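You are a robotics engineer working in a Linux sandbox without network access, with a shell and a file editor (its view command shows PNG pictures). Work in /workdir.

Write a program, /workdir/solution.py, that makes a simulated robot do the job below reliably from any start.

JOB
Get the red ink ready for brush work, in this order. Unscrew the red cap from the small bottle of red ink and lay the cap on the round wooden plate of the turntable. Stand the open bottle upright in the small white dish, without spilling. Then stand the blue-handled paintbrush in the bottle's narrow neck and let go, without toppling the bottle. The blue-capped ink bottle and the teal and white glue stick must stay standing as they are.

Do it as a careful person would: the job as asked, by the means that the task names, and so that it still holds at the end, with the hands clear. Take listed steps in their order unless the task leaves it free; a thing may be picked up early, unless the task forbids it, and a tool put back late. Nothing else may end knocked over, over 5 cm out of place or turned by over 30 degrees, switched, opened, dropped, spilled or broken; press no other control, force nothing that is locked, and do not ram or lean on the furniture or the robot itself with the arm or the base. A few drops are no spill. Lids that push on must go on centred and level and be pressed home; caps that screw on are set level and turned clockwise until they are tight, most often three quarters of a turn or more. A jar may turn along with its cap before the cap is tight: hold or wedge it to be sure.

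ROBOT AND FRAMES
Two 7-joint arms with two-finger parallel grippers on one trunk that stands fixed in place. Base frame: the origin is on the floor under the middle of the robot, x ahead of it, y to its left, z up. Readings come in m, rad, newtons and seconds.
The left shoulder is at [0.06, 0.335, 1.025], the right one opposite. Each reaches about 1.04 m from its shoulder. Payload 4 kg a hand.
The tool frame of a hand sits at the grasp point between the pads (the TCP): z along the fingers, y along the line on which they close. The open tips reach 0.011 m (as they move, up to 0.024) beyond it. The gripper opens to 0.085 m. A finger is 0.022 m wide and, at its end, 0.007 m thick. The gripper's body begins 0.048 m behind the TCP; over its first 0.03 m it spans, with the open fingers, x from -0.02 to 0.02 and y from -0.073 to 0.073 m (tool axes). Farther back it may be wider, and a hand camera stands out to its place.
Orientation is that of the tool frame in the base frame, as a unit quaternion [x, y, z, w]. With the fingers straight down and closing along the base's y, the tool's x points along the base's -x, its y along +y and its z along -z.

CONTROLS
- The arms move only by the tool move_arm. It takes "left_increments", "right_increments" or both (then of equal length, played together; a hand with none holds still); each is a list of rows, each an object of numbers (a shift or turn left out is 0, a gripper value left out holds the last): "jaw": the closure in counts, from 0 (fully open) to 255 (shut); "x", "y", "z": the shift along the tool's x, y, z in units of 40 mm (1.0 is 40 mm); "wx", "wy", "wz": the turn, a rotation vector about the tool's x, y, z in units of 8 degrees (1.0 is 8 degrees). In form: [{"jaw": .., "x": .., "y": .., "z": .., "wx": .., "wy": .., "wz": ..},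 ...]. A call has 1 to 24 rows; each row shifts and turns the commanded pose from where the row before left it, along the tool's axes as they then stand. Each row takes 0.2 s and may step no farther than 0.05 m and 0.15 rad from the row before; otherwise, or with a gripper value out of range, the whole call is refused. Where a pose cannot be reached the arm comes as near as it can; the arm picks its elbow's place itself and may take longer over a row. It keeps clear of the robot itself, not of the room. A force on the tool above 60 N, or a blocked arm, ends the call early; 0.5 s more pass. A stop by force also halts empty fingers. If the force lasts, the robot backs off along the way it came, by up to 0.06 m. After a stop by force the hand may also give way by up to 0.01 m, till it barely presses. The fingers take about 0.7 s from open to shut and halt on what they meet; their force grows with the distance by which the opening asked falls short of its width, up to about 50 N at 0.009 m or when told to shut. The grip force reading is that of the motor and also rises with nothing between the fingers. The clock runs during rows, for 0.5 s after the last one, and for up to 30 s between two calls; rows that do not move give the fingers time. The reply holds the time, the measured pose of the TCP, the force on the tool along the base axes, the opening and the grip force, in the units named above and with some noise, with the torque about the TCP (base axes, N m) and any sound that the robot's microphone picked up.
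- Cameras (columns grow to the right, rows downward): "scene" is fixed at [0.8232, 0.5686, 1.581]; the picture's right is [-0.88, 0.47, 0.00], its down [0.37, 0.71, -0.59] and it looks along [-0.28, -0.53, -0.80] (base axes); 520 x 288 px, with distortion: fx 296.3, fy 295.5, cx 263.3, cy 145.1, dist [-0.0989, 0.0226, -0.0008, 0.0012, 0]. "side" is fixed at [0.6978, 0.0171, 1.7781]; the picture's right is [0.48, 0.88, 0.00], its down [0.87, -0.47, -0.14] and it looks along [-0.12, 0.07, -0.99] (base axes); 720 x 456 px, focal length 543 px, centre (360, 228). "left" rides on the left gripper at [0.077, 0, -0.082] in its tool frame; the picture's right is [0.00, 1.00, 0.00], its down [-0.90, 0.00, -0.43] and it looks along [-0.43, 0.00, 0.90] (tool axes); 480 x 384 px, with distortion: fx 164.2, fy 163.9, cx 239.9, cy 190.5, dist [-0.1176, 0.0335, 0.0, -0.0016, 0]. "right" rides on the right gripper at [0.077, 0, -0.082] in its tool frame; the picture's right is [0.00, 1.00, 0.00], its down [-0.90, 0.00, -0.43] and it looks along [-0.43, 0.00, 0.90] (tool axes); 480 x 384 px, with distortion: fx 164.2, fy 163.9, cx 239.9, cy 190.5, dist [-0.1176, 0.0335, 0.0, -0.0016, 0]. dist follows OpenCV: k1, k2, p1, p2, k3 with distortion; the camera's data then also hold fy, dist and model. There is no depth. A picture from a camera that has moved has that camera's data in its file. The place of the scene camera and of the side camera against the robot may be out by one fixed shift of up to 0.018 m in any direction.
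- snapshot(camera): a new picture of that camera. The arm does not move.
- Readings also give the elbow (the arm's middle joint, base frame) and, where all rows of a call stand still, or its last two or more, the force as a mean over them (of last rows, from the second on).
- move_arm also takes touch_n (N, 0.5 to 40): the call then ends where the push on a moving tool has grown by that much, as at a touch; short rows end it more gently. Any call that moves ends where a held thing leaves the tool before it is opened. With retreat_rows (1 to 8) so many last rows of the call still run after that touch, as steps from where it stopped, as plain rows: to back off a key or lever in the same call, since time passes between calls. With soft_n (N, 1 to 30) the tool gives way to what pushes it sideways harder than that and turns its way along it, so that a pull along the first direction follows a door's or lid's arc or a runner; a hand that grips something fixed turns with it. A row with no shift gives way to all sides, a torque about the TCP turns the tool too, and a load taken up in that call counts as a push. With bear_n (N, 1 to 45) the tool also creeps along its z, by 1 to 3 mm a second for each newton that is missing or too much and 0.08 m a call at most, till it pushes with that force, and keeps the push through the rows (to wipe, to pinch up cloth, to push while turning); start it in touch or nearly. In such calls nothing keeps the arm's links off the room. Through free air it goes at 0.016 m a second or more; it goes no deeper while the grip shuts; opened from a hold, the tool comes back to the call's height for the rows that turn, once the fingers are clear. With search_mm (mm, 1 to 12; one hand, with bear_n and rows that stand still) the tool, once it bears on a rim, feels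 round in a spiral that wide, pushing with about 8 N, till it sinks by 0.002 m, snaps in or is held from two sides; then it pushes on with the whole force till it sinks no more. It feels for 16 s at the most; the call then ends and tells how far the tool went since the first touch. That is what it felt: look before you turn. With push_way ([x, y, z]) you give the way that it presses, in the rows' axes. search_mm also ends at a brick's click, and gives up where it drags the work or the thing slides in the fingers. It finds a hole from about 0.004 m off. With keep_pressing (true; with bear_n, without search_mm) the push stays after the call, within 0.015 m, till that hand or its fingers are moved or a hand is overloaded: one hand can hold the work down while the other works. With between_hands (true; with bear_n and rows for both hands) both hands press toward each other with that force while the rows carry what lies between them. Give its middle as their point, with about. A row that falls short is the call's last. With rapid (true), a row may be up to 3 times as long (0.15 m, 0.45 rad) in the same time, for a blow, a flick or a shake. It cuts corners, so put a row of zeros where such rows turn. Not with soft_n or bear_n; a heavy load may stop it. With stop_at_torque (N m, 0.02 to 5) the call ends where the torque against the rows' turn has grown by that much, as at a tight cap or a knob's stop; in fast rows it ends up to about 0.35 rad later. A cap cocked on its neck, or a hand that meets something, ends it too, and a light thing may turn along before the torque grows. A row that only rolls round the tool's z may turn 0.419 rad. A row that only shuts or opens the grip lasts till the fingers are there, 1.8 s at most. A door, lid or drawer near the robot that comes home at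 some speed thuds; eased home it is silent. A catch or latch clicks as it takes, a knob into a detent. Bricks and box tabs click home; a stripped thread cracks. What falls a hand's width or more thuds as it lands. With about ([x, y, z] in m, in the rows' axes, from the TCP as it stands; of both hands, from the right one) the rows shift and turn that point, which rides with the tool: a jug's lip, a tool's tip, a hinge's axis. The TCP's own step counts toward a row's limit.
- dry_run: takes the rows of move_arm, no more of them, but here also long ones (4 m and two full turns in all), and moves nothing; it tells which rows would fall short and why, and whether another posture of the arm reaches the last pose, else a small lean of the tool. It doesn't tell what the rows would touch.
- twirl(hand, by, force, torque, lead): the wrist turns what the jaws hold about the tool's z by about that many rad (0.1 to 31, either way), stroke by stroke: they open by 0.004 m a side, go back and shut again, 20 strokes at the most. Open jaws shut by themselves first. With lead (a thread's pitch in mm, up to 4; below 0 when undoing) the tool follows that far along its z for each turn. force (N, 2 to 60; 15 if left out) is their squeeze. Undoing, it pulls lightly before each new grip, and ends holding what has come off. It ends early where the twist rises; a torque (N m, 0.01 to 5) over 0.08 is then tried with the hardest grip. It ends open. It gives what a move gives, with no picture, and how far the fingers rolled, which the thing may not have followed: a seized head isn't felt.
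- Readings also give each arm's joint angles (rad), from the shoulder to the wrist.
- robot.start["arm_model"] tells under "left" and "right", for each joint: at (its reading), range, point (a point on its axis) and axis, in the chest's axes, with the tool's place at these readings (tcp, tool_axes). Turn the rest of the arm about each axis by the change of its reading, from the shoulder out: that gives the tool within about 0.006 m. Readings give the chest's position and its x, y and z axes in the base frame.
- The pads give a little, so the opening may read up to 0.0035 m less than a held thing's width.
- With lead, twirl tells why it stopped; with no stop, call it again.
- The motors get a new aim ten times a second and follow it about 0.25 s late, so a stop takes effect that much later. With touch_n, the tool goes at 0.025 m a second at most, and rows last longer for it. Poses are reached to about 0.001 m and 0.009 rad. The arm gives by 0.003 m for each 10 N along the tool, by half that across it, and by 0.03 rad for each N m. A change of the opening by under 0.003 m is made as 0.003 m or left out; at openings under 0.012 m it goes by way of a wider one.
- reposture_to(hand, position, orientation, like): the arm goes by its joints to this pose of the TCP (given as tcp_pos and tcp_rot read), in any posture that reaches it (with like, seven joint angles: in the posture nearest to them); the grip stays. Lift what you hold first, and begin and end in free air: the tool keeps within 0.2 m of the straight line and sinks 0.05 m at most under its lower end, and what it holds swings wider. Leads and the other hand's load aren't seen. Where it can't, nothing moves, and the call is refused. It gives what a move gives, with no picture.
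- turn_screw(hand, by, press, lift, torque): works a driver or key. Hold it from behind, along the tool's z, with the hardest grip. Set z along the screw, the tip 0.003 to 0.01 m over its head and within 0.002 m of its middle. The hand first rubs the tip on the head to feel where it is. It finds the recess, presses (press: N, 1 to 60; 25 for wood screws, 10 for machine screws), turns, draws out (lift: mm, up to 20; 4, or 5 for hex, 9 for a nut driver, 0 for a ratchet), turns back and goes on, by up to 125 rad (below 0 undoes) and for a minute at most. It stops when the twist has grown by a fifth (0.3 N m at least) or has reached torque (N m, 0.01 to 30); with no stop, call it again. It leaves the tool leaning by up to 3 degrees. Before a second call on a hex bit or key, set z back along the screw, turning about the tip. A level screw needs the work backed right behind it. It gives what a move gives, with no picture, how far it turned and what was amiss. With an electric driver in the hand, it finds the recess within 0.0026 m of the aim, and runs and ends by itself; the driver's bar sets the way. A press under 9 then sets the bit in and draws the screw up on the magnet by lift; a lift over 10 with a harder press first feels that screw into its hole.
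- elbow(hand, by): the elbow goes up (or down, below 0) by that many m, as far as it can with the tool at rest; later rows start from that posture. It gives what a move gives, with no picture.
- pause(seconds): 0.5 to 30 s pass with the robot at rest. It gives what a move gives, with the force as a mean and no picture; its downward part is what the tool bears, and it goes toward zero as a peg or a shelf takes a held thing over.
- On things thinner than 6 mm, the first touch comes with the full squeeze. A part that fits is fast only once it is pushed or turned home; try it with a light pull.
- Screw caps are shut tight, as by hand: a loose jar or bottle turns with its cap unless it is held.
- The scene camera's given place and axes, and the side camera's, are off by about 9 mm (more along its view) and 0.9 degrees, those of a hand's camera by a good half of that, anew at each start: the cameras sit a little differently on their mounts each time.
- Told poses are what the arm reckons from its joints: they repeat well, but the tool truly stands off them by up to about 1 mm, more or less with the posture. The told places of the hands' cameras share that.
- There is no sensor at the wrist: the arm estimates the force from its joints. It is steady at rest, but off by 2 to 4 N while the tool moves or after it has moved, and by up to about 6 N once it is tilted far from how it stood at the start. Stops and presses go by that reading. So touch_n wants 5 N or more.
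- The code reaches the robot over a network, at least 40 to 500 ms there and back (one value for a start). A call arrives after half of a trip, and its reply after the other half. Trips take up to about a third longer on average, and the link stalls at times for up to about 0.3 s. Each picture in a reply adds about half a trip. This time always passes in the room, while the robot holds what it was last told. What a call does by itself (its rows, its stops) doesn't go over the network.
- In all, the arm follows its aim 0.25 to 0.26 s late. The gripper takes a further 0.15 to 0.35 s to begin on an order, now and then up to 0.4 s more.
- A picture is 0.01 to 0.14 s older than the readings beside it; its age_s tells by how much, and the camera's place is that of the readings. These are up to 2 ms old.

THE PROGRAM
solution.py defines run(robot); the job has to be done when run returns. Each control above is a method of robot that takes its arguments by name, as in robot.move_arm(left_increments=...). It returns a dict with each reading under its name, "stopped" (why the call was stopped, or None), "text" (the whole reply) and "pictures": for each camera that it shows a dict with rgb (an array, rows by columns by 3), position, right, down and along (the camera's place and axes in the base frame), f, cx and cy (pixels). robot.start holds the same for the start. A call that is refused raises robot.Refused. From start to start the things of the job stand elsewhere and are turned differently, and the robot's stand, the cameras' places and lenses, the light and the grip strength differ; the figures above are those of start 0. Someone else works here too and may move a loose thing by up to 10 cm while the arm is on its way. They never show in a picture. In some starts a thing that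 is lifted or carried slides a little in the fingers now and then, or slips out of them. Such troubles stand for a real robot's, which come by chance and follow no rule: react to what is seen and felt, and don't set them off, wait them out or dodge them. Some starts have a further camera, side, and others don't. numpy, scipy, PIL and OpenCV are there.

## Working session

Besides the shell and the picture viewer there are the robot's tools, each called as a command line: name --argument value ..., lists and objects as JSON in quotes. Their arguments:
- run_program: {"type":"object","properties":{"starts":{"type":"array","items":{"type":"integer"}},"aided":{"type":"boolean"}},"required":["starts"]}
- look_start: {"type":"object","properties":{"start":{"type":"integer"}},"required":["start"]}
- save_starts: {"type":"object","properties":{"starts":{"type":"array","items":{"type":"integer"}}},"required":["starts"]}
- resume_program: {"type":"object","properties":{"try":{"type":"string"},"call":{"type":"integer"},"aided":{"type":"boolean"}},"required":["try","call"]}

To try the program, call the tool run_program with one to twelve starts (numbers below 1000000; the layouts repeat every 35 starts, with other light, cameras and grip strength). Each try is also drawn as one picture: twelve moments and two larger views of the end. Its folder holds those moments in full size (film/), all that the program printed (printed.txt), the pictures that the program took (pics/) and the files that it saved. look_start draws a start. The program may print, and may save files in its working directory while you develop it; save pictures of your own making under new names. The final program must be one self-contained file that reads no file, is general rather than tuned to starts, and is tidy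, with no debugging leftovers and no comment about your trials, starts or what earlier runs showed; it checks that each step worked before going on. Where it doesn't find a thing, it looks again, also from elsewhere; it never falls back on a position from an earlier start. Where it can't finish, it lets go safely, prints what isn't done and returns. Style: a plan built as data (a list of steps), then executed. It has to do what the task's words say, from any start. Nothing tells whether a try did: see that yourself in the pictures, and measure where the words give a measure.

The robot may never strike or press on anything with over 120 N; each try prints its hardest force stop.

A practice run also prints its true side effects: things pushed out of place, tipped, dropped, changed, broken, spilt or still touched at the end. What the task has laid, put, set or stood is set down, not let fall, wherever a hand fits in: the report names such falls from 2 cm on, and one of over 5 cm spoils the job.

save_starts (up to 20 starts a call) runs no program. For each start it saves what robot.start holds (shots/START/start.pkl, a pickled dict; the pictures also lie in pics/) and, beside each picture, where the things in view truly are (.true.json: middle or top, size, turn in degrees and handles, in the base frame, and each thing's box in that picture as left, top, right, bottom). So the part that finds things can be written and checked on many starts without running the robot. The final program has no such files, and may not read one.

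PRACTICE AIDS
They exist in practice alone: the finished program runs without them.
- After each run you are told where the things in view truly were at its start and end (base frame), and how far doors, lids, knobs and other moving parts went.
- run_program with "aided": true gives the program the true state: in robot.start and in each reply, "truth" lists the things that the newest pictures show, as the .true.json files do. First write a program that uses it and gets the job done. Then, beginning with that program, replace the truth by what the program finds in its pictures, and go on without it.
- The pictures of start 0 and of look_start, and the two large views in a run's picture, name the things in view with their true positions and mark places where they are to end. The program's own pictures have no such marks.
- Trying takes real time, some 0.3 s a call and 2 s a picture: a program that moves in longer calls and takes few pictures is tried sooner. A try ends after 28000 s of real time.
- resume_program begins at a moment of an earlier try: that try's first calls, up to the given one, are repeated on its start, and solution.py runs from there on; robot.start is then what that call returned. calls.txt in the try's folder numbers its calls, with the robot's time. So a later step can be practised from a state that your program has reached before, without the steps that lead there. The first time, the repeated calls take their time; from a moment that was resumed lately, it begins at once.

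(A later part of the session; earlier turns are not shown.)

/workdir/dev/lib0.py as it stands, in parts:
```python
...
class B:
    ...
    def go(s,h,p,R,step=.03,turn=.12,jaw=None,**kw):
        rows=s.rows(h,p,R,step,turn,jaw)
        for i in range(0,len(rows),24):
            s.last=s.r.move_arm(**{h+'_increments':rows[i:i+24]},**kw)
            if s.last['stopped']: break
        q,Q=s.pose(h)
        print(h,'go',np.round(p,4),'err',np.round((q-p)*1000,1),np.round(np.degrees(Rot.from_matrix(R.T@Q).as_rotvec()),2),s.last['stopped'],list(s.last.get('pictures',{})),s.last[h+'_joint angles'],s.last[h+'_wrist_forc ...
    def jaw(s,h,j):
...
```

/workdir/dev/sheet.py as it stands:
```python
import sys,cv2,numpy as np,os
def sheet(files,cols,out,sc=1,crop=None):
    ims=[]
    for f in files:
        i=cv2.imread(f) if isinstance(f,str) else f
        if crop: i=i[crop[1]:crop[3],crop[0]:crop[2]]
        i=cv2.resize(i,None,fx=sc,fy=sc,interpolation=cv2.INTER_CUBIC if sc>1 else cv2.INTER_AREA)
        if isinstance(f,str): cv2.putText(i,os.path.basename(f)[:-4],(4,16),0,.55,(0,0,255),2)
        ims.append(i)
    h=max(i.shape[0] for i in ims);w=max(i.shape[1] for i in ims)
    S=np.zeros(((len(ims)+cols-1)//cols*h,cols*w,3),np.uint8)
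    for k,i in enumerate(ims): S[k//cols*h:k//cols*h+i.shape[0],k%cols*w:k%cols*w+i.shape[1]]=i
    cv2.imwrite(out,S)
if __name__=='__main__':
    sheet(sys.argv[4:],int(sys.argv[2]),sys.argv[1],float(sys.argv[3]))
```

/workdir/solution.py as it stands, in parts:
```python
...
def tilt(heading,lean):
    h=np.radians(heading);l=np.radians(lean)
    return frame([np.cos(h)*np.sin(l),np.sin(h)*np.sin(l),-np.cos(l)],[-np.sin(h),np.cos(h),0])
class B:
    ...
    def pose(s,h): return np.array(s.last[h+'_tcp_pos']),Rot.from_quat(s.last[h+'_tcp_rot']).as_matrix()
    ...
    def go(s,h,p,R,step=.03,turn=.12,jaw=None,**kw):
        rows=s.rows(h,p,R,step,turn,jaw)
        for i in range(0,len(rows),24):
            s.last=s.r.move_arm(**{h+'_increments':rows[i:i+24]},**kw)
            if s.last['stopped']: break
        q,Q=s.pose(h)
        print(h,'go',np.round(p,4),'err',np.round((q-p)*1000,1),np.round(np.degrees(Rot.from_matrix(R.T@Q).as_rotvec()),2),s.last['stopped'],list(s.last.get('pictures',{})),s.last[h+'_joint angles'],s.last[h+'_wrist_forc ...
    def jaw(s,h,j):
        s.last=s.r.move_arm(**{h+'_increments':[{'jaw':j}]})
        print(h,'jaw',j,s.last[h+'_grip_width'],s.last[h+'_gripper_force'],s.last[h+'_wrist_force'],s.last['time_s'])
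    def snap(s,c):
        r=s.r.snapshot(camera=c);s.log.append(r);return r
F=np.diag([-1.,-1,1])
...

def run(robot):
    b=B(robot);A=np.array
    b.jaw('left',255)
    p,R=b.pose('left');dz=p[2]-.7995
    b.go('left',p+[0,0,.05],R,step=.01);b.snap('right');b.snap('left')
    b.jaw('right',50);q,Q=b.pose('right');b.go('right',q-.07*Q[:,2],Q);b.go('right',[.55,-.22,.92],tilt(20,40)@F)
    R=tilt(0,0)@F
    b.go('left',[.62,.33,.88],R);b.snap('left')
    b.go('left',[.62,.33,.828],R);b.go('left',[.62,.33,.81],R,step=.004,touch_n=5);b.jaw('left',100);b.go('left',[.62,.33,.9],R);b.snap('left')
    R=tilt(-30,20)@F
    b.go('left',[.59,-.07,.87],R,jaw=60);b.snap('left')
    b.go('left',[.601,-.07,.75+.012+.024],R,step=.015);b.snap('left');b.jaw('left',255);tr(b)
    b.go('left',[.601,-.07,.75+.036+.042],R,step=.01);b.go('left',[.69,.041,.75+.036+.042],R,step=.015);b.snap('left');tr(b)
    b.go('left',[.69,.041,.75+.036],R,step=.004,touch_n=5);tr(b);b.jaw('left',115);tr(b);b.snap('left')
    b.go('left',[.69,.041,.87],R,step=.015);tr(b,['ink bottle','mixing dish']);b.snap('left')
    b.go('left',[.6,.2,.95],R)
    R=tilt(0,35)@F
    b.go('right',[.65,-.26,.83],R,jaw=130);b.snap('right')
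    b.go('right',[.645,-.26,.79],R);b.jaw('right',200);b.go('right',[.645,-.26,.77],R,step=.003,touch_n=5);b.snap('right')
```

resume_program --try "008_start0" --call 91 --aided true

```text
start 0: the program ran to its end; ended at 167 s after 34 calls; force stops 0; side effects: none; picture: runs/009_start0/film.png
truly, at the start (base frame, m): ink bottle middle [0.72, -0.05, 0.778], turned -90.0 degrees; turntable top [0.65, 0.33, 0.795], turned -90.0 degrees; mixing dish middle [0.69, 0.041, 0.765], turned 109.0 degrees; ink brush middle [0.67, -0.26, 0.755], turned -90.0 degrees; ink bottle middle [0.76, -0.16, 0.778], turned -90.0 degrees; glue stick middle [0.775, 0.354, 0.798], turned -82.0 degrees; ink bottle cap middle [0.72, -0.05, 0.803], turned -90.0 degrees; ink bottle cap middle [0.76, -0.16, 0.803], turned -90.0 degrees; turntable plate middle [0.65, 0.33, 0.788], turned to -0.0 degrees (shut 0.0, open 360.0); model turntable middle [0.65, 0.33, 0.765], turned -90.0 degrees
truly, at the end (base frame, m): ink bottle middle [0.69, 0.041, 0.785], turned -89.0 degrees; turntable top [0.65, 0.33, 0.795], turned -89.0 degrees; mixing dish middle [0.69, 0.041, 0.765], turned 109.0 degrees; ink brush middle [0.67, -0.26, 0.755], turned -90.0 degrees; ink bottle middle [0.76, -0.16, 0.778], turned -90.0 degrees; glue stick middle [0.775, 0.354, 0.798], turned -82.0 degrees; ink bottle cap middle [0.76, -0.16, 0.803], turned -90.0 degrees; ink bottle cap middle [0.622, 0.33, 0.801], turned 71.0 degrees; turntable plate middle [0.65, 0.33, 0.788], turned to 1.1 degrees (shut 0.0, open 360.0); ruler middle [0.96, -0.255, 0.751], turned 2.0 degrees; ink brush middle [0.975, -0.184, 0.754], turned -95.0 degrees; dip pen middle [0.965, -0.127, 0.754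], turned 95.0 degrees; graphite pencil middle [0.966, -0.073, 0.754], turned -2.0 degrees; leaf drawing middle [0.96, -0.5, 0.774], its own corners [[0.886, -0.395, 0.774], [0.886, -0.605, 0.774], [1.034, -0.605, 0.774], [1.034, -0.395, 0.774]], 100% lying open; copy sheet middle [0.957, -0.504, 0.775], its own corners [[0.872, -0.385, 0.78], [0.872, -0.624, 0.774], [1.042, -0.624, 0.774], [1.042, -0.384, 0.774]], 100% lying open; light box middle [0.96, -0.52, 0.763], turned -90.0 degrees
truly, parts that move: turntable plate turns from 0 (shut) to 360 (open) degrees: -0 at the start, -0 to 1.1 on the way, 1.1 at the end
.1] 149.6
   T {'name': 'ink bottle', 'centre': [0.601, -0.071, 0.778], 'yaw': -89.0, 'tilt': 0}
   T {'name': 'ink bottle cap', 'centre': [0.622, 0.33, 0.801], 'yaw': 71.0, 'tilt': 0}
left go [ 0.601 -0.07   0.828] err [0.2 0.3 0.7] [-0.44 -0.21  0.06] None [] [0.129, 1.225, -1.274, 1.328, 1.431, 1.157, -0.922] [-1.6, -0.4, -0.1] 151.2
left go [0.69  0.041 0.828] err [-0.1  0.2 -0. ] [ 0.08  0.26 -0.08] None [] [-0.084, 1.265, -1.306, 1.25, 1.401, 1.136, -0.637] [-1.3, -0.6, -0.2] 153.7
   T {'name': 'ink bottle', 'centre': [0.69, 0.041, 0.819], 'yaw': -89.0, 'tilt': 0}
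   T {'name': 'ink bottle cap', 'centre': [0.622, 0.33, 0.801], 'yaw': 71.0, 'tilt': 0}
left go [0.69  0.041 0.786] err [-0.2 -0.4  7.9] [ 0.18  0.23 -0.06] stopped in row 11 (left hand): the force on the tool changed by as much as was asked; the commanded pose now lies on the row's line, as far along as the tool got [] [-0.08, 1.311, -1.274, 1.269, 1.449, 1.091, -0.667] [-1.9, 0.5, 1.2] 156.6
   T {'name': 'ink bottle', 'centre': [0.69, 0.041, 0.785], 'yaw': -89.0, 'tilt': 0}
   T {'name': 'ink bottle cap', 'centre': [0.622, 0.33, 0.801], 'yaw': 71.0, 'tilt': 0}
left jaw 115 0.0467 0.1 [-1.6, -0.3, 0.9] 157.6
   T {'name': 'ink bottle', 'centre': [0.69, 0.041, 0.785], 'yaw': -89.0, 'tilt': 0}
   T {'name': 'ink bottle cap', 'centre': [0.622, 0.33, 0.801], 'yaw': 71.0, 'tilt': 0}
left go [0.69  0.041 0.87 ] err [ 0.   0.  -0.4] [ 0.15 -0.   -0.21] None [] [-0.075, 1.21, -1.335, 1.204, 1.344, 1.199, -0.592] [0.1, -0.8, 0.8] 159.4
   T {'name': 'ink bottle', 'centre': [0.69, 0.041, 0.785], 'yaw': -89.0, 'tilt': 0}
   T {'name': 'mixing dish', 'centre': [0.69, 0.041, 0.765], 'yaw': 109.0, 'tilt': 0}
left go [0.6  0.2  0.95] err [ 0.1  0.6 -0.1] [-0.18  0.31  0.1 ] None [] [-0.564, 1.026, -1.557, 1.632, 1.211, 1.222, -0.562] [-1.5, 0.7, 1.0] 161.4
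right go [ 0.65 -0.26  0.83] err [ 0.1 -0.1  0. ] [0.   0.02 0.  ] None [] [0.251, 0.667, 0.124, 1.951, -0.309, -0.079, 0.138] [0.1, 0.4, 1.3] 163.0
right go [ 0.645 -0.26   0.79 ] err [ 0.3 -0.5  0.5] [0.   0.06 0.  ] None [] [0.213, 0.752, 0.065, 1.981, -0.291, -0.202, 0.126] [1.2, -0.8, 0.4] 164.0
right jaw 200 0.0184 0.0 [-0.8, -0.4, 2.7] 165.2
right go [ 0.645 -0.26   0.77 ] err [0.2 0.2 6.3] [0.   0.06 0.  ] stopped in row 7 (right hand): the force on the tool changed by as much as was asked; the commanded pose now lies on the row's line, as far along as the tool got [] [0.204, 0.785, 0.052, 1.981, -0.284, -0.236, 0.119] [0.9, -0.8, 0.1] 167.3
```

```bash
cd /workdir/runs/009_start0; cut -c1-170 printed.txt | sed "s/'//g; s/None \[\]//"; cd pics; python3 /workdir/dev/sheet.py /workdir/dev/a.png 4 1 $(ls *.png | grep -v "^000\|side\|scene" | tail -12)
```

```text
left jaw 255 0.0313 49.7 [-0.3, -1.1, 0.8] 127.8
left go [ 0.6007 -0.07    0.8751] err [ 0.  -0.6  0.5] [0.09 0.13 0.  ]  [0.363, 1.232, -1.185, 0.693, 1.061, 1.588, -1.344] [-0.9, 0.2, 0.3] 129.6
right jaw 50 0.0683 0.2 [1.6, -1.8, 1.0] 130.9
right go [ 0.5535 -0.1271  0.8044] err [ 0.  -0.1 -0.3] [ 0.02  0.06 -0.11]  [-0.436, 1.141, -0.513, 2.251, 0.761, -0.895, 0.508] [1.4, -1.6, 0.7] 132.0
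right go [ 0.55 -0.22  0.92] err [0.6 0.4 0.6] [-0.09  0.04  0.1 ]  [-0.169, 0.363, -0.382, 2.232, -0.007, -0.119, 0.213] [1.3, -0.2, 1.8] 134.0
left go [0.62 0.33 0.88] err [-0.3 -0.6  1.7] [ 0.23 -0.23 -0.11]  [-0.536, 1.147, -1.375, 1.292, 1.112, 1.518, -0.702] [-1.4, -1.0, 1.5] 137.4
left go [0.62  0.33  0.828] err [-0.4  0.5 -0.1] [ 0.11  0.11 -0.11]  [-0.545, 1.218, -1.333, 1.354, 1.173, 1.429, -0.74] [-2.0, -1.1, 0.3] 138.4
left go [0.62 0.33 0.81] err [ 0.9  0.3 10.7] [ 0.11  0.11 -0.11] stopped in row 5 (left hand): the force on the tool changed by as much as was asked; the commanded pose 
left jaw 100 0.0524 0.1 [-0.7, -0.9, 0.4] 141.2
left go [0.62 0.33 0.9 ] err [-0.5  0.  -0.3] [ 0.11  0.11 -0.11]  [-0.536, 1.115, -1.375, 1.274, 1.082, 1.532, -0.684] [-0.6, -1.3, -0.4] 142.4
left go [ 0.59 -0.07  0.87] err [-2.6  0.4  1.1] [-0.31 -0.23 -0.03]  [0.126, 1.162, -1.319, 1.339, 1.386, 1.216, -0.925] [-1.4, -1.6, 1.6] 145.8
left go [ 0.601 -0.07   0.786] err [ 0.5 -0.8  0.6] [0.03 0.27 0.17]  [0.136, 1.286, -1.239, 1.36, 1.515, 1.11, -0.983] [-1.5, -1.8, 1.6] 147.7
left jaw 255 0.0407 48.9 [-1.1, -1.7, 1.1] 149.6
   T {name: ink bottle, centre: [0.601, -0.071, 0.778], yaw: -89.0, tilt: 0}
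   T {name: ink bottle cap, centre: [0.622, 0.33, 0.801], yaw: 71.0, tilt: 0}
left go [ 0.601 -0.07   0.828] err [0.2 0.3 0.7] [-0.44 -0.21  0.06]  [0.129, 1.225, -1.274, 1.328, 1.431, 1.157, -0.922] [-1.6, -0.4, -0.1] 151.2
left go [0.69  0.041 0.828] err [-0.1  0.2 -0. ] [ 0.08  0.26 -0.08]  [-0.084, 1.265, -1.306, 1.25, 1.401, 1.136, -0.637] [-1.3, -0.6, -0.2] 153.7
   T {name: ink bottle, centre: [0.69, 0.041, 0.819], yaw: -89.0, tilt: 0}
   T {name: ink bottle cap, centre: [0.622, 0.33, 0.801], yaw: 71.0, tilt: 0}
left go [0.69  0.041 0.786] err [-0.2 -0.4  7.9] [ 0.18  0.23 -0.06] stopped in row 11 (left hand): the force on the tool changed by as much as was asked; the commanded p
   T {name: ink bottle, centre: [0.69, 0.041, 0.785], yaw: -89.0, tilt: 0}
   T {name: ink bottle cap, centre: [0.622, 0.33, 0.801], yaw: 71.0, tilt: 0}
left jaw 115 0.0467 0.1 [-1.6, -0.3, 0.9] 157.6
   T {name: ink bottle, centre: [0.69, 0.041, 0.785], yaw: -89.0, tilt: 0}
   T {name: ink bottle cap, centre: [0.622, 0.33, 0.801], yaw: 71.0, tilt: 0}
left go [0.69  0.041 0.87 ] err [ 0.   0.  -0.4] [ 0.15 -0.   -0.21]  [-0.075, 1.21, -1.335, 1.204, 1.344, 1.199, -0.592] [0.1, -0.8, 0.8] 159.4
   T {name: ink bottle, centre: [0.69, 0.041, 0.785], yaw: -89.0, tilt: 0}
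   T {name: mixing dish, centre: [0.69, 0.041, 0.765], yaw: 109.0, tilt: 0}
left go [0.6  0.2  0.95] err [ 0.1  0.6 -0.1] [-0.18  0.31  0.1 ]  [-0.564, 1.026, -1.557, 1.632, 1.211, 1.222, -0.562] [-1.5, 0.7, 1.0] 161.4
right go [ 0.65 -0.26  0.83] err [ 0.1 -0.1  0. ] [0.   0.02 0.  ]  [0.251, 0.667, 0.124, 1.951, -0.309, -0.079, 0.138] [0.1, 0.4, 1.3] 163.0
right go [ 0.645 -0.26   0.79 ] err [ 0.3 -0.5  0.5] [0.   0.06 0.  ]  [0.213, 0.752, 0.065, 1.981, -0.291, -0.202, 0.126] [1.2, -0.8, 0.4] 164.0
right jaw 200 0.0184 0.0 [-0.8, -0.4, 2.7] 165.2
right go [ 0.645 -0.26   0.77 ] err [0.2 0.2 6.3] [0.   0.06 0.  ] stopped in row 7 (right hand): the force on the tool changed by as much as was asked; the commanded pos
```

View /workdir/dev/a.png

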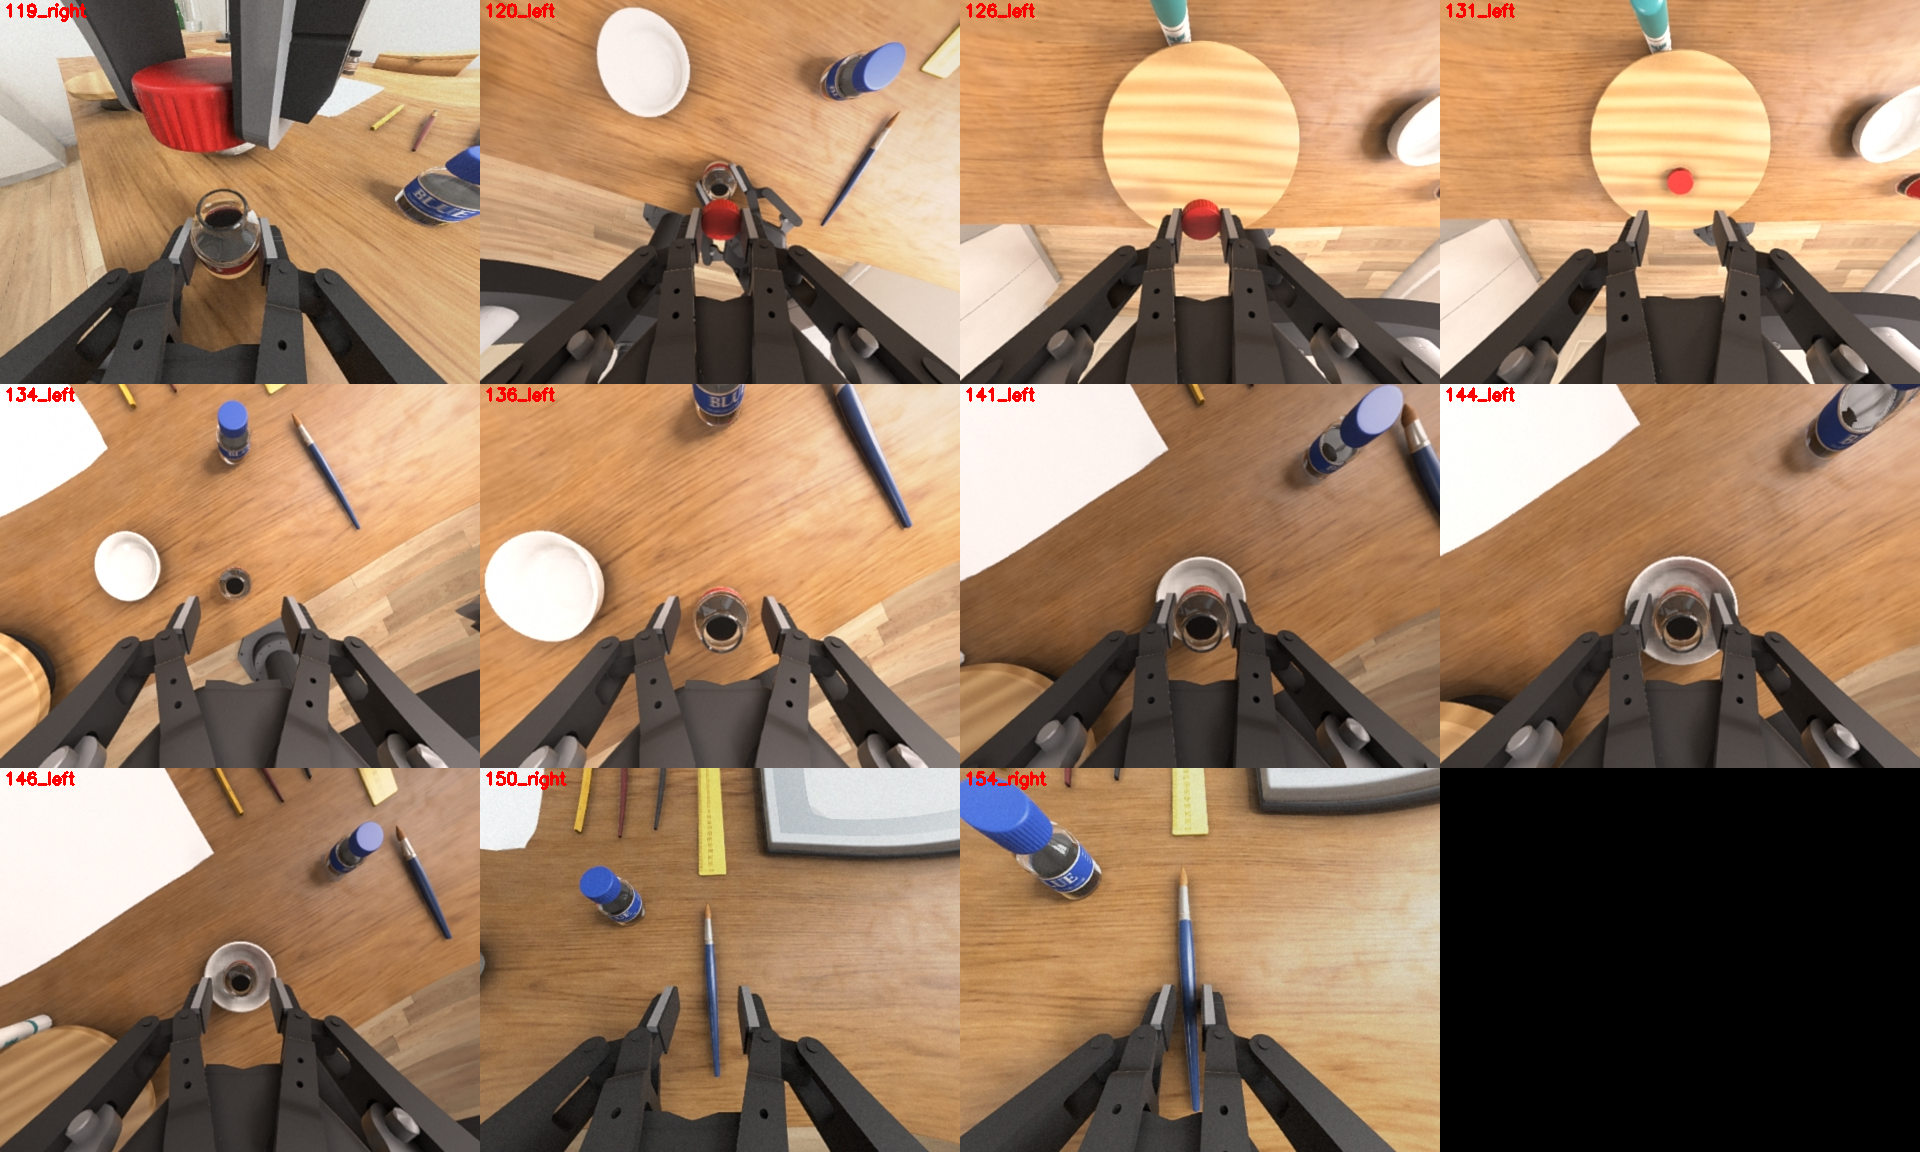

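```bash
cd /workdir; python3 - <<'E'
s=open('solution.py').read()
s=s[:s.index('def run(robot)')]+'''
def run(robot):
    b=B(robot);A=np.array
    def tb():
        print([{k:t[k] for k in t if k in('name','centre','yaw','tilt')} for t in b.last['truth'] if t['name'] in('ink brush','ink bottle') and t['centre'][0]<.75])
    p,R=b.pose('right');b.go('right',p+[0,0,.0015],R);b.jaw('right',255);tb()
    p,R=b.pose('right');tip=R.T@(A([.765,-.26,.753])-p);ax=R.T@A([1,0,0.]);print(tip)
    b.go('right',p+[0,0,.03],R,step=.01);b.snap('right');tb()
    b.go('right',[.6,-.22,.95],R)
    b.go('right',[.6,-.2,.96],tilt(10,45)@F@Rot.from_rotvec([0,0,1.5]).as_matrix());b.snap('right')
    R=tilt(20,55)
    b.go('right',[.62,-.1,.97],R);b.snap('right');tb()
    b.go('right',A([.69,.041,.84])-R@tip,R);b.snap('right');b.snap('left');tb()
    b.go('right',A([.69,.041,.80])-R@tip,R,step=.01);b.snap('right');tb()
    b.go('right',A([.69,.041,.75])-R@tip,R,step=.004,touch_n=5);b.snap('right');tb();print(b.pose('right')[0]+R@tip)
    b.jaw('right',205);tb();b.jaw('right',150);tb();b.snap('right')
    p,R=b.pose('right');b.go('right',p-.08*R[:,2],R,step=.008);tb();b.snap('right');b.snap('left')
    b.last=robot.pause(seconds=3);tb()
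'''
open('solution.py','w').write(s)
E
tail -2 runs/009_start0/calls.txt
```

```text
124 167.3 s move_arm
125 167.3 s snapshot
```

resume_program --try "009_start0" --call 125 --aided true

```text
start 0: the program ran to its end; ended at 196 s after 23 calls; force stops 0; side effects: none; picture: runs/010_start0/film.png
truly, at the start (base frame, m): ink bottle middle [0.72, -0.05, 0.778], turned -90.0 degrees; turntable top [0.65, 0.33, 0.795], turned -90.0 degrees; mixing dish middle [0.69, 0.041, 0.765], turned 109.0 degrees; ink brush middle [0.67, -0.26, 0.755], turned -90.0 degrees; ink bottle middle [0.76, -0.16, 0.778], turned -90.0 degrees; glue stick middle [0.775, 0.354, 0.798], turned -82.0 degrees; ink bottle cap middle [0.72, -0.05, 0.803], turned -90.0 degrees; ink bottle cap middle [0.76, -0.16, 0.803], turned -90.0 degrees; turntable plate middle [0.65, 0.33, 0.788], turned to -0.0 degrees (shut 0.0, open 360.0); model turntable middle [0.65, 0.33, 0.765], turned -90.0 degrees
truly, at the end (base frame, m): ink bottle middle [0.689, 0.041, 0.785], turned -89.0 degrees; turntable top [0.65, 0.33, 0.795], turned -89.0 degrees; mixing dish middle [0.69, 0.041, 0.765], turned 109.0 degrees; ink brush middle [0.703, 0.053, 0.849], turned 175.0 degrees; ink bottle middle [0.76, -0.16, 0.778], turned -90.0 degrees; glue stick middle [0.775, 0.354, 0.798], turned -82.0 degrees; ink bottle cap middle [0.622, 0.33, 0.801], turned 71.0 degrees; turntable plate middle [0.65, 0.33, 0.788], turned to 1.1 degrees (shut 0.0, open 360.0); model turntable middle [0.65, 0.33, 0.765], turned -90.0 degrees; ink bottle cap middle [0.76, -0.16, 0.803], turned -90.0 degrees; graphite pencil middle [0.966, -0.073, 0.754], turned -2.0 degrees; dip pen middle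 [0.965, -0.127, 0.754], turned 95.0 degrees; drawing sheet middle [1.0, 0.196, 0.75], its own corners [[0.852, 0.401, 0.75], [0.85, -0.01, 0.758], [1.148, -0.01, 0.754], [1.148, 0.41, 0.754]], 100% lying open
truly, parts that move: turntable plate turns from 0 (shut) to 360 (open) degrees: -0 at the start, -0 to 1.1 on the way, 1.1 at the end
 [ 0.9 -0.6 -0.8] [-0.1   0.01  0.25] None [] [0.122, 0.347, -0.187, 2.114, -0.939, -0.166, -0.614] [-0.6, -1.6, 0.0] 175.6
right go [ 0.62 -0.1   0.97] err [-0.2  0.9  0.4] [ 0.09  0.22 -0.03] None [] [-0.267, 0.663, -0.995, 2.089, -0.881, -0.674, -2.04] [0.9, -1.6, 0.7] 178.9
[{'name': 'ink bottle', 'centre': [0.69, 0.041, 0.785], 'yaw': -89.0, 'tilt': 0}, {'name': 'ink brush', 'centre': [0.64, -0.093, 0.945], 'yaw': 177.0, 'tilt': 2}]
right go [0.667  0.0324 0.9597] err [ 0.1 -0.6  0.1] [-0.18 -0.09  0.09] None [] [0.093, 0.831, -0.901, 1.749, -1.08, -0.778, -1.864] [0.1, -2.5, -0.5] 181.2
[{'name': 'ink bottle', 'centre': [0.69, 0.041, 0.785], 'yaw': -89.0, 'tilt': 0}, {'name': 'ink brush', 'centre': [0.688, 0.039, 0.934], 'yaw': 177.0, 'tilt': 1}]
right go [0.667  0.0324 0.9197] err [ 0.6 -0.2  0.5] [-0.18 -0.09  0.09] None [] [0.108, 0.908, -0.876, 1.775, -0.953, -0.82, -1.965] [1.5, -1.5, 1.6] 183.7
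[{'name': 'ink bottle', 'centre': [0.69, 0.041, 0.785], 'yaw': -89.0, 'tilt': 0}, {'name': 'ink brush', 'centre': [0.689, 0.039, 0.895], 'yaw': 177.0, 'tilt': 1}]
right go [0.667  0.0324 0.8697] err [ 0.5 -0.6 11.8] [ 0.04  0.23 -0.13] stopped in row 13 (right hand): the force on the tool changed by as much as was asked; the commanded pose now lies on the row's line, as far along as the tool got [] [0.124, 0.984, -0.852, 1.787, -0.859, -0.859, -2.033] [1.1, 0.4, 2.5] 186.9
[{'name': 'ink bottle', 'centre': [0.689, 0.041, 0.785], 'yaw': -89.0, 'tilt': 0}, {'name': 'ink brush', 'centre': [0.688, 0.039, 0.856], 'yaw': 177.0, 'tilt': 2}]
[0.69047177 0.04037388 0.76182429]
right jaw 205 0.0163 0.1 [1.5, 0.3, 1.7] 188.1
[{'name': 'ink bottle', 'centre': [0.689, 0.041, 0.785], 'yaw': -89.0, 'tilt': 0}, {'name': 'ink brush', 'centre': [0.703, 0.053, 0.849], 'yaw': 175.0, 'tilt': 22}]
right jaw 150 0.0357 0.0 [1.5, 0.3, 1.7] 189.3
[{'name': 'ink bottle', 'centre': [0.689, 0.041, 0.785], 'yaw': -89.0, 'tilt': 0}, {'name': 'ink brush', 'centre': [0.703, 0.053, 0.849], 'yaw': 175.0, 'tilt': 22}]
right go [0.606  0.0096 0.9275] err [-0.6 -0.6 -0.2] [0. 0. 0.] None [] [0.089, 0.819, -0.915, 1.981, -0.935, -0.908, -2.098] [1.1, -1.1, 2.2] 192.1
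[{'name': 'ink bottle', 'centre': [0.689, 0.041, 0.785], 'yaw': -89.0, 'tilt': 0}, {'name': 'ink brush', 'centre': [0.703, 0.053, 0.849], 'yaw': 175.0, 'tilt': 22}]
[{'name': 'ink bottle', 'centre': [0.689, 0.041, 0.785], 'yaw': -89.0, 'tilt': 0}, {'name': 'ink brush', 'centre': [0.703, 0.053, 0.849], 'yaw': 175.0, 'tilt': 22}]
```

```bash
cd /workdir/runs/010_start0; cut -c1-200 printed.txt | sed "s/'//g; s/None \[\]//"|head -14; cd pics; python3 /workdir/dev/sheet.py /workdir/dev/a.png 4 1 $(ls *.png | grep -v "^000\|side\|scene" | tail -10)
```

```text
right go [ 0.6452 -0.2597  0.7777] err [ 0.1 -0.1 -0.3] [0. 0. 0.]  [0.204, 0.784, 0.052, 1.981, -0.284, -0.234, 0.119] [1.0, -1.1, 0.3] 168.1
right jaw 255 0.0087 49.7 [1.0, -1.1, 0.3] 169.5
[{name: ink bottle, centre: [0.69, 0.041, 0.785], yaw: -89.0, tilt: 0}, {name: ink brush, centre: [0.67, -0.26, 0.755], yaw: -92.0, tilt: 91}]
[0.08396917 0.0002     0.08872783]
right go [ 0.6453 -0.2598  0.8074] err [ 0.  -0.1  0.5] [ 0.03  0.   -0.11]  [0.23, 0.712, 0.091, 1.976, -0.297, -0.154, 0.127] [0.8, -3.5, -0.7] 170.8
[{name: ink bottle, centre: [0.69, 0.041, 0.785], yaw: -89.0, tilt: 0}, {name: ink brush, centre: [0.67, -0.26, 0.785], yaw: -92.0, tilt: 91}]
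right go [ 0.6  -0.22  0.95] err [-0.3  0.6 -0.1] [ 0.03  0.   -0.11]  [0.73, 0.394, 0.581, 1.977, -0.295, 0.239, 0.016] [1.5, -3.1, 1.0] 172.7
right go [ 0.6  -0.2   0.96] err [ 0.9 -0.6 -0.8] [-0.1   0.01  0.25]  [0.122, 0.347, -0.187, 2.114, -0.939, -0.166, -0.614] [-0.6, -1.6, 0.0] 175.6
right go [ 0.62 -0.1   0.97] err [-0.2  0.9  0.4] [ 0.09  0.22 -0.03]  [-0.267, 0.663, -0.995, 2.089, -0.881, -0.674, -2.04] [0.9, -1.6, 0.7] 178.9
[{name: ink bottle, centre: [0.69, 0.041, 0.785], yaw: -89.0, tilt: 0}, {name: ink brush, centre: [0.64, -0.093, 0.945], yaw: 177.0, tilt: 2}]
right go [0.667  0.0324 0.9597] err [ 0.1 -0.6  0.1] [-0.18 -0.09  0.09]  [0.093, 0.831, -0.901, 1.749, -1.08, -0.778, -1.864] [0.1, -2.5, -0.5] 181.2
[{name: ink bottle, centre: [0.69, 0.041, 0.785], yaw: -89.0, tilt: 0}, {name: ink brush, centre: [0.688, 0.039, 0.934], yaw: 177.0, tilt: 1}]
right go [0.667  0.0324 0.9197] err [ 0.6 -0.2  0.5] [-0.18 -0.09  0.09]  [0.108, 0.908, -0.876, 1.775, -0.953, -0.82, -1.965] [1.5, -1.5, 1.6] 183.7
[{name: ink bottle, centre: [0.69, 0.041, 0.785], yaw: -89.0, tilt: 0}, {name: ink brush, centre: [0.689, 0.039, 0.895], yaw: 177.0, tilt: 1}]
```

View /workdir/dev/a.png

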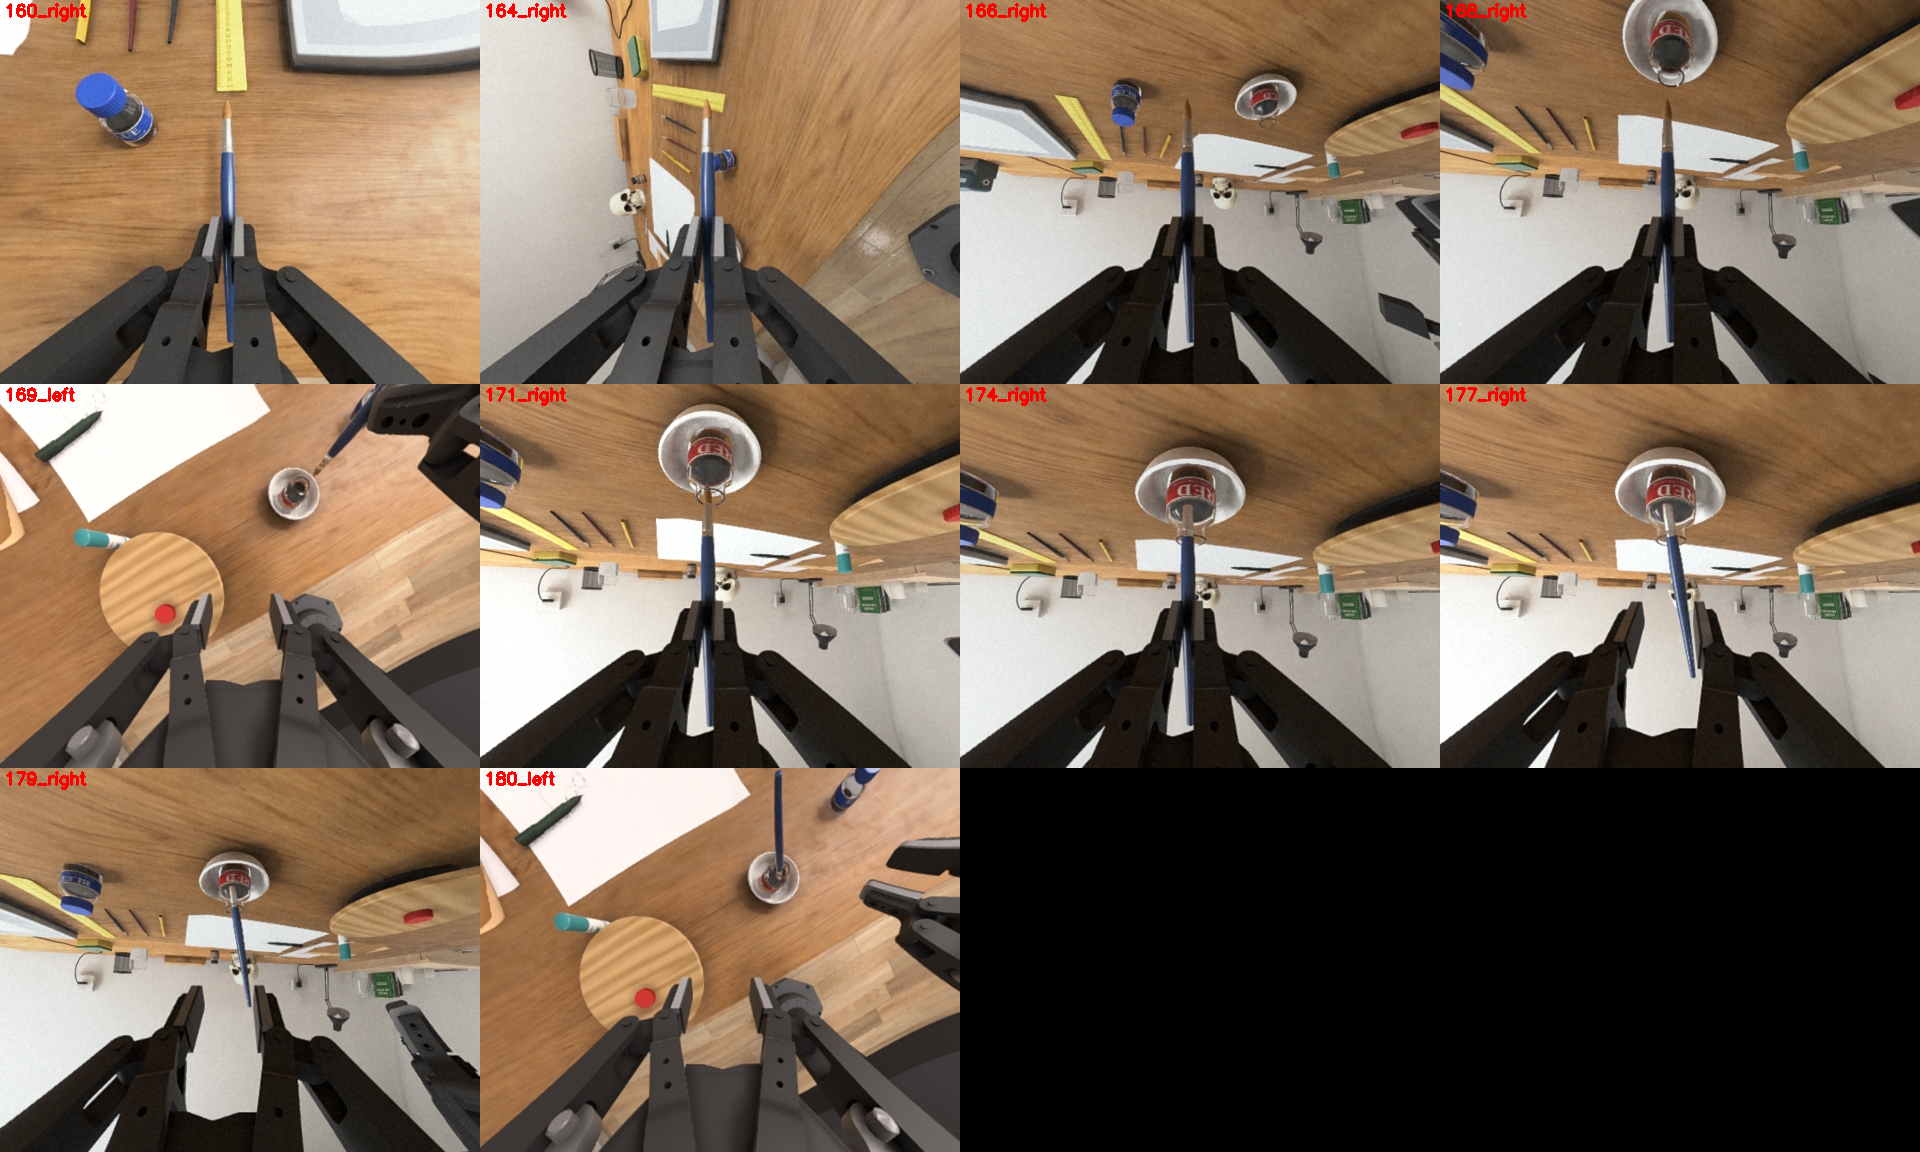

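```bash
cd /workdir; cat dev/lib0.py > solution.py; cat >> solution.py <<'E'
F=np.diag([-1.,-1,1])
def run(robot):
    b=B(robot);out=[]
    print=lambda *a:None
    def sn(h):
        robot.pause(seconds=.5) if 0 else 0
        r=robot.snapshot(camera=h);out.append((h,r['pictures'][h],b.pose(h),r.get('truth')))
    b.go('left',[.45,.33,1.05],tilt(0,0))
    for h,s in(('right',-1),('left',1)):
        b.go(h,[.60,.2*s,.94],tilt(0,0));sn(h)
        b.go(h,[.66,.22*s,.92],tilt(90*s,0));sn(h)
        b.go(h,[.66,.15*s,.93],tilt(0,20)@F);sn(h)
        b.go(h,[.66,.10*s,.90],tilt(-35*s,45)@F);sn(h)
        b.go(h,[.70,.25*s,.90],tilt(25*s,40)@F);sn(h)
        b.go(h,[.5,.35*s,1.0],tilt(0,25)@F)
    pickle.dump((robot.start,out),open('cal.pkl','wb'))
E
sed -i "s/^        print(h,'go'/        if np.linalg.norm(q-p)>.004: print(h,'go'/" solution.py
```

```text
(no output)
```

run_program --starts '[1,2,5,8,10,13]' --aided true

```text
start 1: the program ran to its end; ended at 38 s after 23 calls; force stops 0; side effects: none; picture: runs/011_start1/film.png
truly, at the start (base frame, m): ink bottle middle [0.67, 0.0, 0.778], turned -90.0 degrees; turntable top [0.6, 0.38, 0.795], turned -90.0 degrees; mixing dish middle [0.589, 0.183, 0.765], turned -71.0 degrees; ink brush middle [0.62, -0.21, 0.755], turned -90.0 degrees; ink bottle middle [0.71, -0.11, 0.778], turned -90.0 degrees; glue stick middle [0.731, 0.101, 0.798], turned 166.0 degrees; turntable plate middle [0.6, 0.38, 0.788], turned to -0.0 degrees (shut 0.0, open 360.0); ink bottle cap middle [0.67, 0.0, 0.803], turned -90.0 degrees; ink bottle cap middle [0.71, -0.11, 0.803], turned -90.0 degrees
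truly, at the end (base frame, m): ink bottle middle [0.67, 0.0, 0.778], turned -90.0 degrees; turntable top [0.6, 0.38, 0.795], turned -90.0 degrees; mixing dish middle [0.589, 0.183, 0.765], turned -71.0 degrees; ink brush middle [0.62, -0.21, 0.755], turned -90.0 degrees; ink bottle middle [0.71, -0.11, 0.778], turned -90.0 degrees; glue stick middle [0.731, 0.101, 0.798], turned 166.0 degrees; turntable plate middle [0.6, 0.38, 0.788], turned to -0.0 degrees (shut 0.0, open 360.0); ink bottle cap middle [0.71, -0.11, 0.803], turned -90.0 degrees; ink bottle cap middle [0.67, 0.0, 0.803], turned -90.0 degrees
truly, parts that move: turntable plate turns from 0 (shut) to 360 (open) degrees: -0 at the start, -0 to -0 on the way, -0 at the end

start 2: the program ran to its end; ended at 38 s after 23 calls; force stops 0; side effects: none; picture: runs/011_start2/film.png
truly, at the start (base frame, m): ink bottle middle [0.72, -0.05, 0.778], turned -90.0 degrees; turntable top [0.65, 0.33, 0.795], turned -90.0 degrees; mixing dish middle [0.609, 0.096, 0.765], turned -23.0 degrees; ink brush middle [0.67, -0.26, 0.755], turned -90.0 degrees; ink bottle middle [0.76, -0.16, 0.778], turned -90.0 degrees; glue stick middle [0.741, 0.182, 0.798], turned -121.0 degrees; ink bottle cap middle [0.72, -0.05, 0.803], turned -90.0 degrees; ink bottle cap middle [0.76, -0.16, 0.803], turned -90.0 degrees; turntable plate middle [0.65, 0.33, 0.788], turned to -0.0 degrees (shut 0.0, open 360.0)
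truly, at the end (base frame, m): ink bottle middle [0.72, -0.05, 0.778], turned -90.0 degrees; turntable top [0.65, 0.33, 0.795], turned -90.0 degrees; mixing dish middle [0.609, 0.096, 0.765], turned -23.0 degrees; ink brush middle [0.67, -0.26, 0.755], turned -90.0 degrees; ink bottle middle [0.76, -0.16, 0.778], turned -90.0 degrees; glue stick middle [0.741, 0.182, 0.798], turned -121.0 degrees; turntable plate middle [0.65, 0.33, 0.788], turned to -0.0 degrees (shut 0.0, open 360.0); ink bottle cap middle [0.76, -0.16, 0.803], turned -90.0 degrees; ink bottle cap middle [0.72, -0.05, 0.803], turned -90.0 degrees
truly, parts that move: turntable plate turns from 0 (shut) to 360 (open) degrees: -0 at the start, -0 to -0 on the way, -0 at the end

start 5: the program ran to its end; ended at 37 s after 23 calls; force stops 0; side effects: none; picture: runs/011_start5/film.png
truly, at the start (base frame, m): ink bottle middle [0.77, -0.05, 0.778], turned -90.0 degrees; turntable top [0.7, 0.33, 0.795], turned -90.0 degrees; mixing dish middle [0.784, 0.047, 0.765], turned 98.0 degrees; ink brush middle [0.72, -0.26, 0.755], turned -90.0 degrees; ink bottle middle [0.81, -0.16, 0.778], turned -90.0 degrees; glue stick middle [0.67, 0.059, 0.798], turned 176.0 degrees
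truly, at the end (base frame, m): ink bottle middle [0.77, -0.05, 0.778], turned -90.0 degrees; turntable top [0.7, 0.33, 0.795], turned -90.0 degrees; mixing dish middle [0.784, 0.047, 0.765], turned 98.0 degrees; ink brush middle [0.72, -0.26, 0.755], turned -90.0 degrees; ink bottle middle [0.81, -0.16, 0.778], turned -90.0 degrees; glue stick middle [0.67, 0.059, 0.798], turned 176.0 degrees; turntable plate middle [0.7, 0.33, 0.788], turned to -0.0 degrees (shut 0.0, open 360.0); model turntable middle [0.7, 0.33, 0.765], turned -90.0 degrees; ink bottle cap middle [0.81, -0.16, 0.803], turned -90.0 degrees; ink bottle cap middle [0.77, -0.05, 0.803], turned -90.0 degrees
truly, parts that move: turntable plate turns from 0 (shut) to 360 (open) degrees: -0 at the start, -0 to -0 on the way, -0 at the end

start 8: the program ran to its end; ended at 35 s after 23 calls; force stops 0; side effects: none; picture: runs/011_start8/film.png
truly, at the start (base frame, m): ink bottle middle [0.72, -0.1, 0.778], turned -90.0 degrees; turntable top [0.65, 0.28, 0.795], turned -90.0 degrees; mixing dish middle [0.656, 0.061, 0.765], turned -58.0 degrees; ink brush middle [0.67, -0.31, 0.755], turned -90.0 degrees; ink bottle middle [0.76, -0.21, 0.778], turned -90.0 degrees; glue stick middle [0.758, 0.078, 0.798], turned -97.0 degrees; ink bottle cap middle [0.72, -0.1, 0.803], turned -90.0 degrees; ink bottle cap middle [0.76, -0.21, 0.803], turned -90.0 degrees; turntable plate middle [0.65, 0.28, 0.788], turned to -0.0 degrees (shut 0.0, open 360.0); model turntable middle [0.65, 0.28, 0.765], turned -90.0 degrees
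truly, at the end (base frame, m): ink bottle middle [0.72, -0.1, 0.778], turned -90.0 degrees; turntable top [0.65, 0.28, 0.795], turned -90.0 degrees; mixing dish middle [0.656, 0.061, 0.765], turned -58.0 degrees; ink brush middle [0.67, -0.31, 0.755], turned -90.0 degrees; ink bottle middle [0.76, -0.21, 0.778], turned -90.0 degrees; glue stick middle [0.758, 0.078, 0.798], turned -97.0 degrees; turntable plate middle [0.65, 0.28, 0.788], turned to -0.0 degrees (shut 0.0, open 360.0); model turntable middle [0.65, 0.28, 0.765], turned -90.0 degrees; ink bottle cap middle [0.76, -0.21, 0.803], turned -90.0 degrees; ink bottle cap middle [0.72, -0.1, 0.803], turned -90.0 degrees
truly, parts that move: turntable plate turns from 0 (shut) to 360 (open) degrees: -0 at the start, -0 to -0 on the way, -0 at the end

start 10: the program ran to its end; ended at 39 s after 23 calls; force stops 0; side effects: none; picture: runs/011_start10/film.png
truly, at the start (base frame, m): ink bottle middle [0.72, 0.0, 0.778], turned -90.0 degrees; turntable top [0.65, 0.38, 0.795], turned -90.0 degrees; mixing dish middle [0.634, -0.003, 0.765], turned 6.0 degrees; ink brush middle [0.67, -0.21, 0.755], turned -90.0 degrees; ink bottle middle [0.76, -0.11, 0.778], turned -90.0 degrees; glue stick middle [0.656, 0.152, 0.798], turned 51.0 degrees; turntable plate middle [0.65, 0.38, 0.788], turned to -0.0 degrees (shut 0.0, open 360.0); model turntable middle [0.65, 0.38, 0.765], turned -90.0 degrees; ink bottle cap middle [0.72, 0.0, 0.803], turned -90.0 degrees
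truly, at the end (base frame, m): ink bottle middle [0.72, 0.0, 0.778], turned -90.0 degrees; turntable top [0.65, 0.38, 0.795], turned -90.0 degrees; mixing dish middle [0.634, -0.003, 0.765], turned 6.0 degrees; ink brush middle [0.67, -0.21, 0.755], turned -90.0 degrees; ink bottle middle [0.76, -0.11, 0.778], turned -90.0 degrees; glue stick middle [0.656, 0.152, 0.798], turned 51.0 degrees; turntable plate middle [0.65, 0.38, 0.788], turned to -0.0 degrees (shut 0.0, open 360.0); ink bottle cap middle [0.76, -0.11, 0.803], turned -90.0 degrees
truly, parts that move: turntable plate turns from 0 (shut) to 360 (open) degrees: -0 at the start, -0 to -0 on the way, -0 at the end

start 13: the program ran to its end; ended at 38 s after 23 calls; force stops 0; side effects: none; picture: runs/011_start13/film.png
truly, at the start (base frame, m): ink bottle middle [0.67, 0.0, 0.778], turned -90.0 degrees; turntable top [0.6, 0.38, 0.795], turned -90.0 degrees; mixing dish middle [0.533, 0.056, 0.765], turned 56.0 degrees; ink brush middle [0.62, -0.21, 0.755], turned -90.0 degrees; ink bottle middle [0.71, -0.11, 0.778], turned -90.0 degrees; glue stick middle [0.734, 0.396, 0.798], turned -161.0 degrees; ink bottle cap middle [0.67, 0.0, 0.803], turned -90.0 degrees; turntable plate middle [0.6, 0.38, 0.788], turned to -0.0 degrees (shut 0.0, open 360.0); ink bottle cap middle [0.71, -0.11, 0.803], turned -90.0 degrees
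truly, at the end (base frame, m): ink bottle middle [0.67, 0.0, 0.778], turned -90.0 degrees; turntable top [0.6, 0.38, 0.795], turned -90.0 degrees; mixing dish middle [0.533, 0.056, 0.765], turned 56.0 degrees; ink brush middle [0.62, -0.21, 0.755], turned -90.0 degrees; ink bottle middle [0.71, -0.11, 0.778], turned -90.0 degrees; glue stick middle [0.734, 0.396, 0.798], turned -161.0 degrees; turntable plate middle [0.6, 0.38, 0.788], turned to -0.0 degrees (shut 0.0, open 360.0); ink bottle cap middle [0.71, -0.11, 0.803], turned -90.0 degrees; ink bottle cap middle [0.67, 0.0, 0.803], turned -90.0 degrees
truly, parts that move: turntable plate turns from 0 (shut) to 360 (open) degrees: -0 at the start, -0 to -0 on the way, -0 at the end
```

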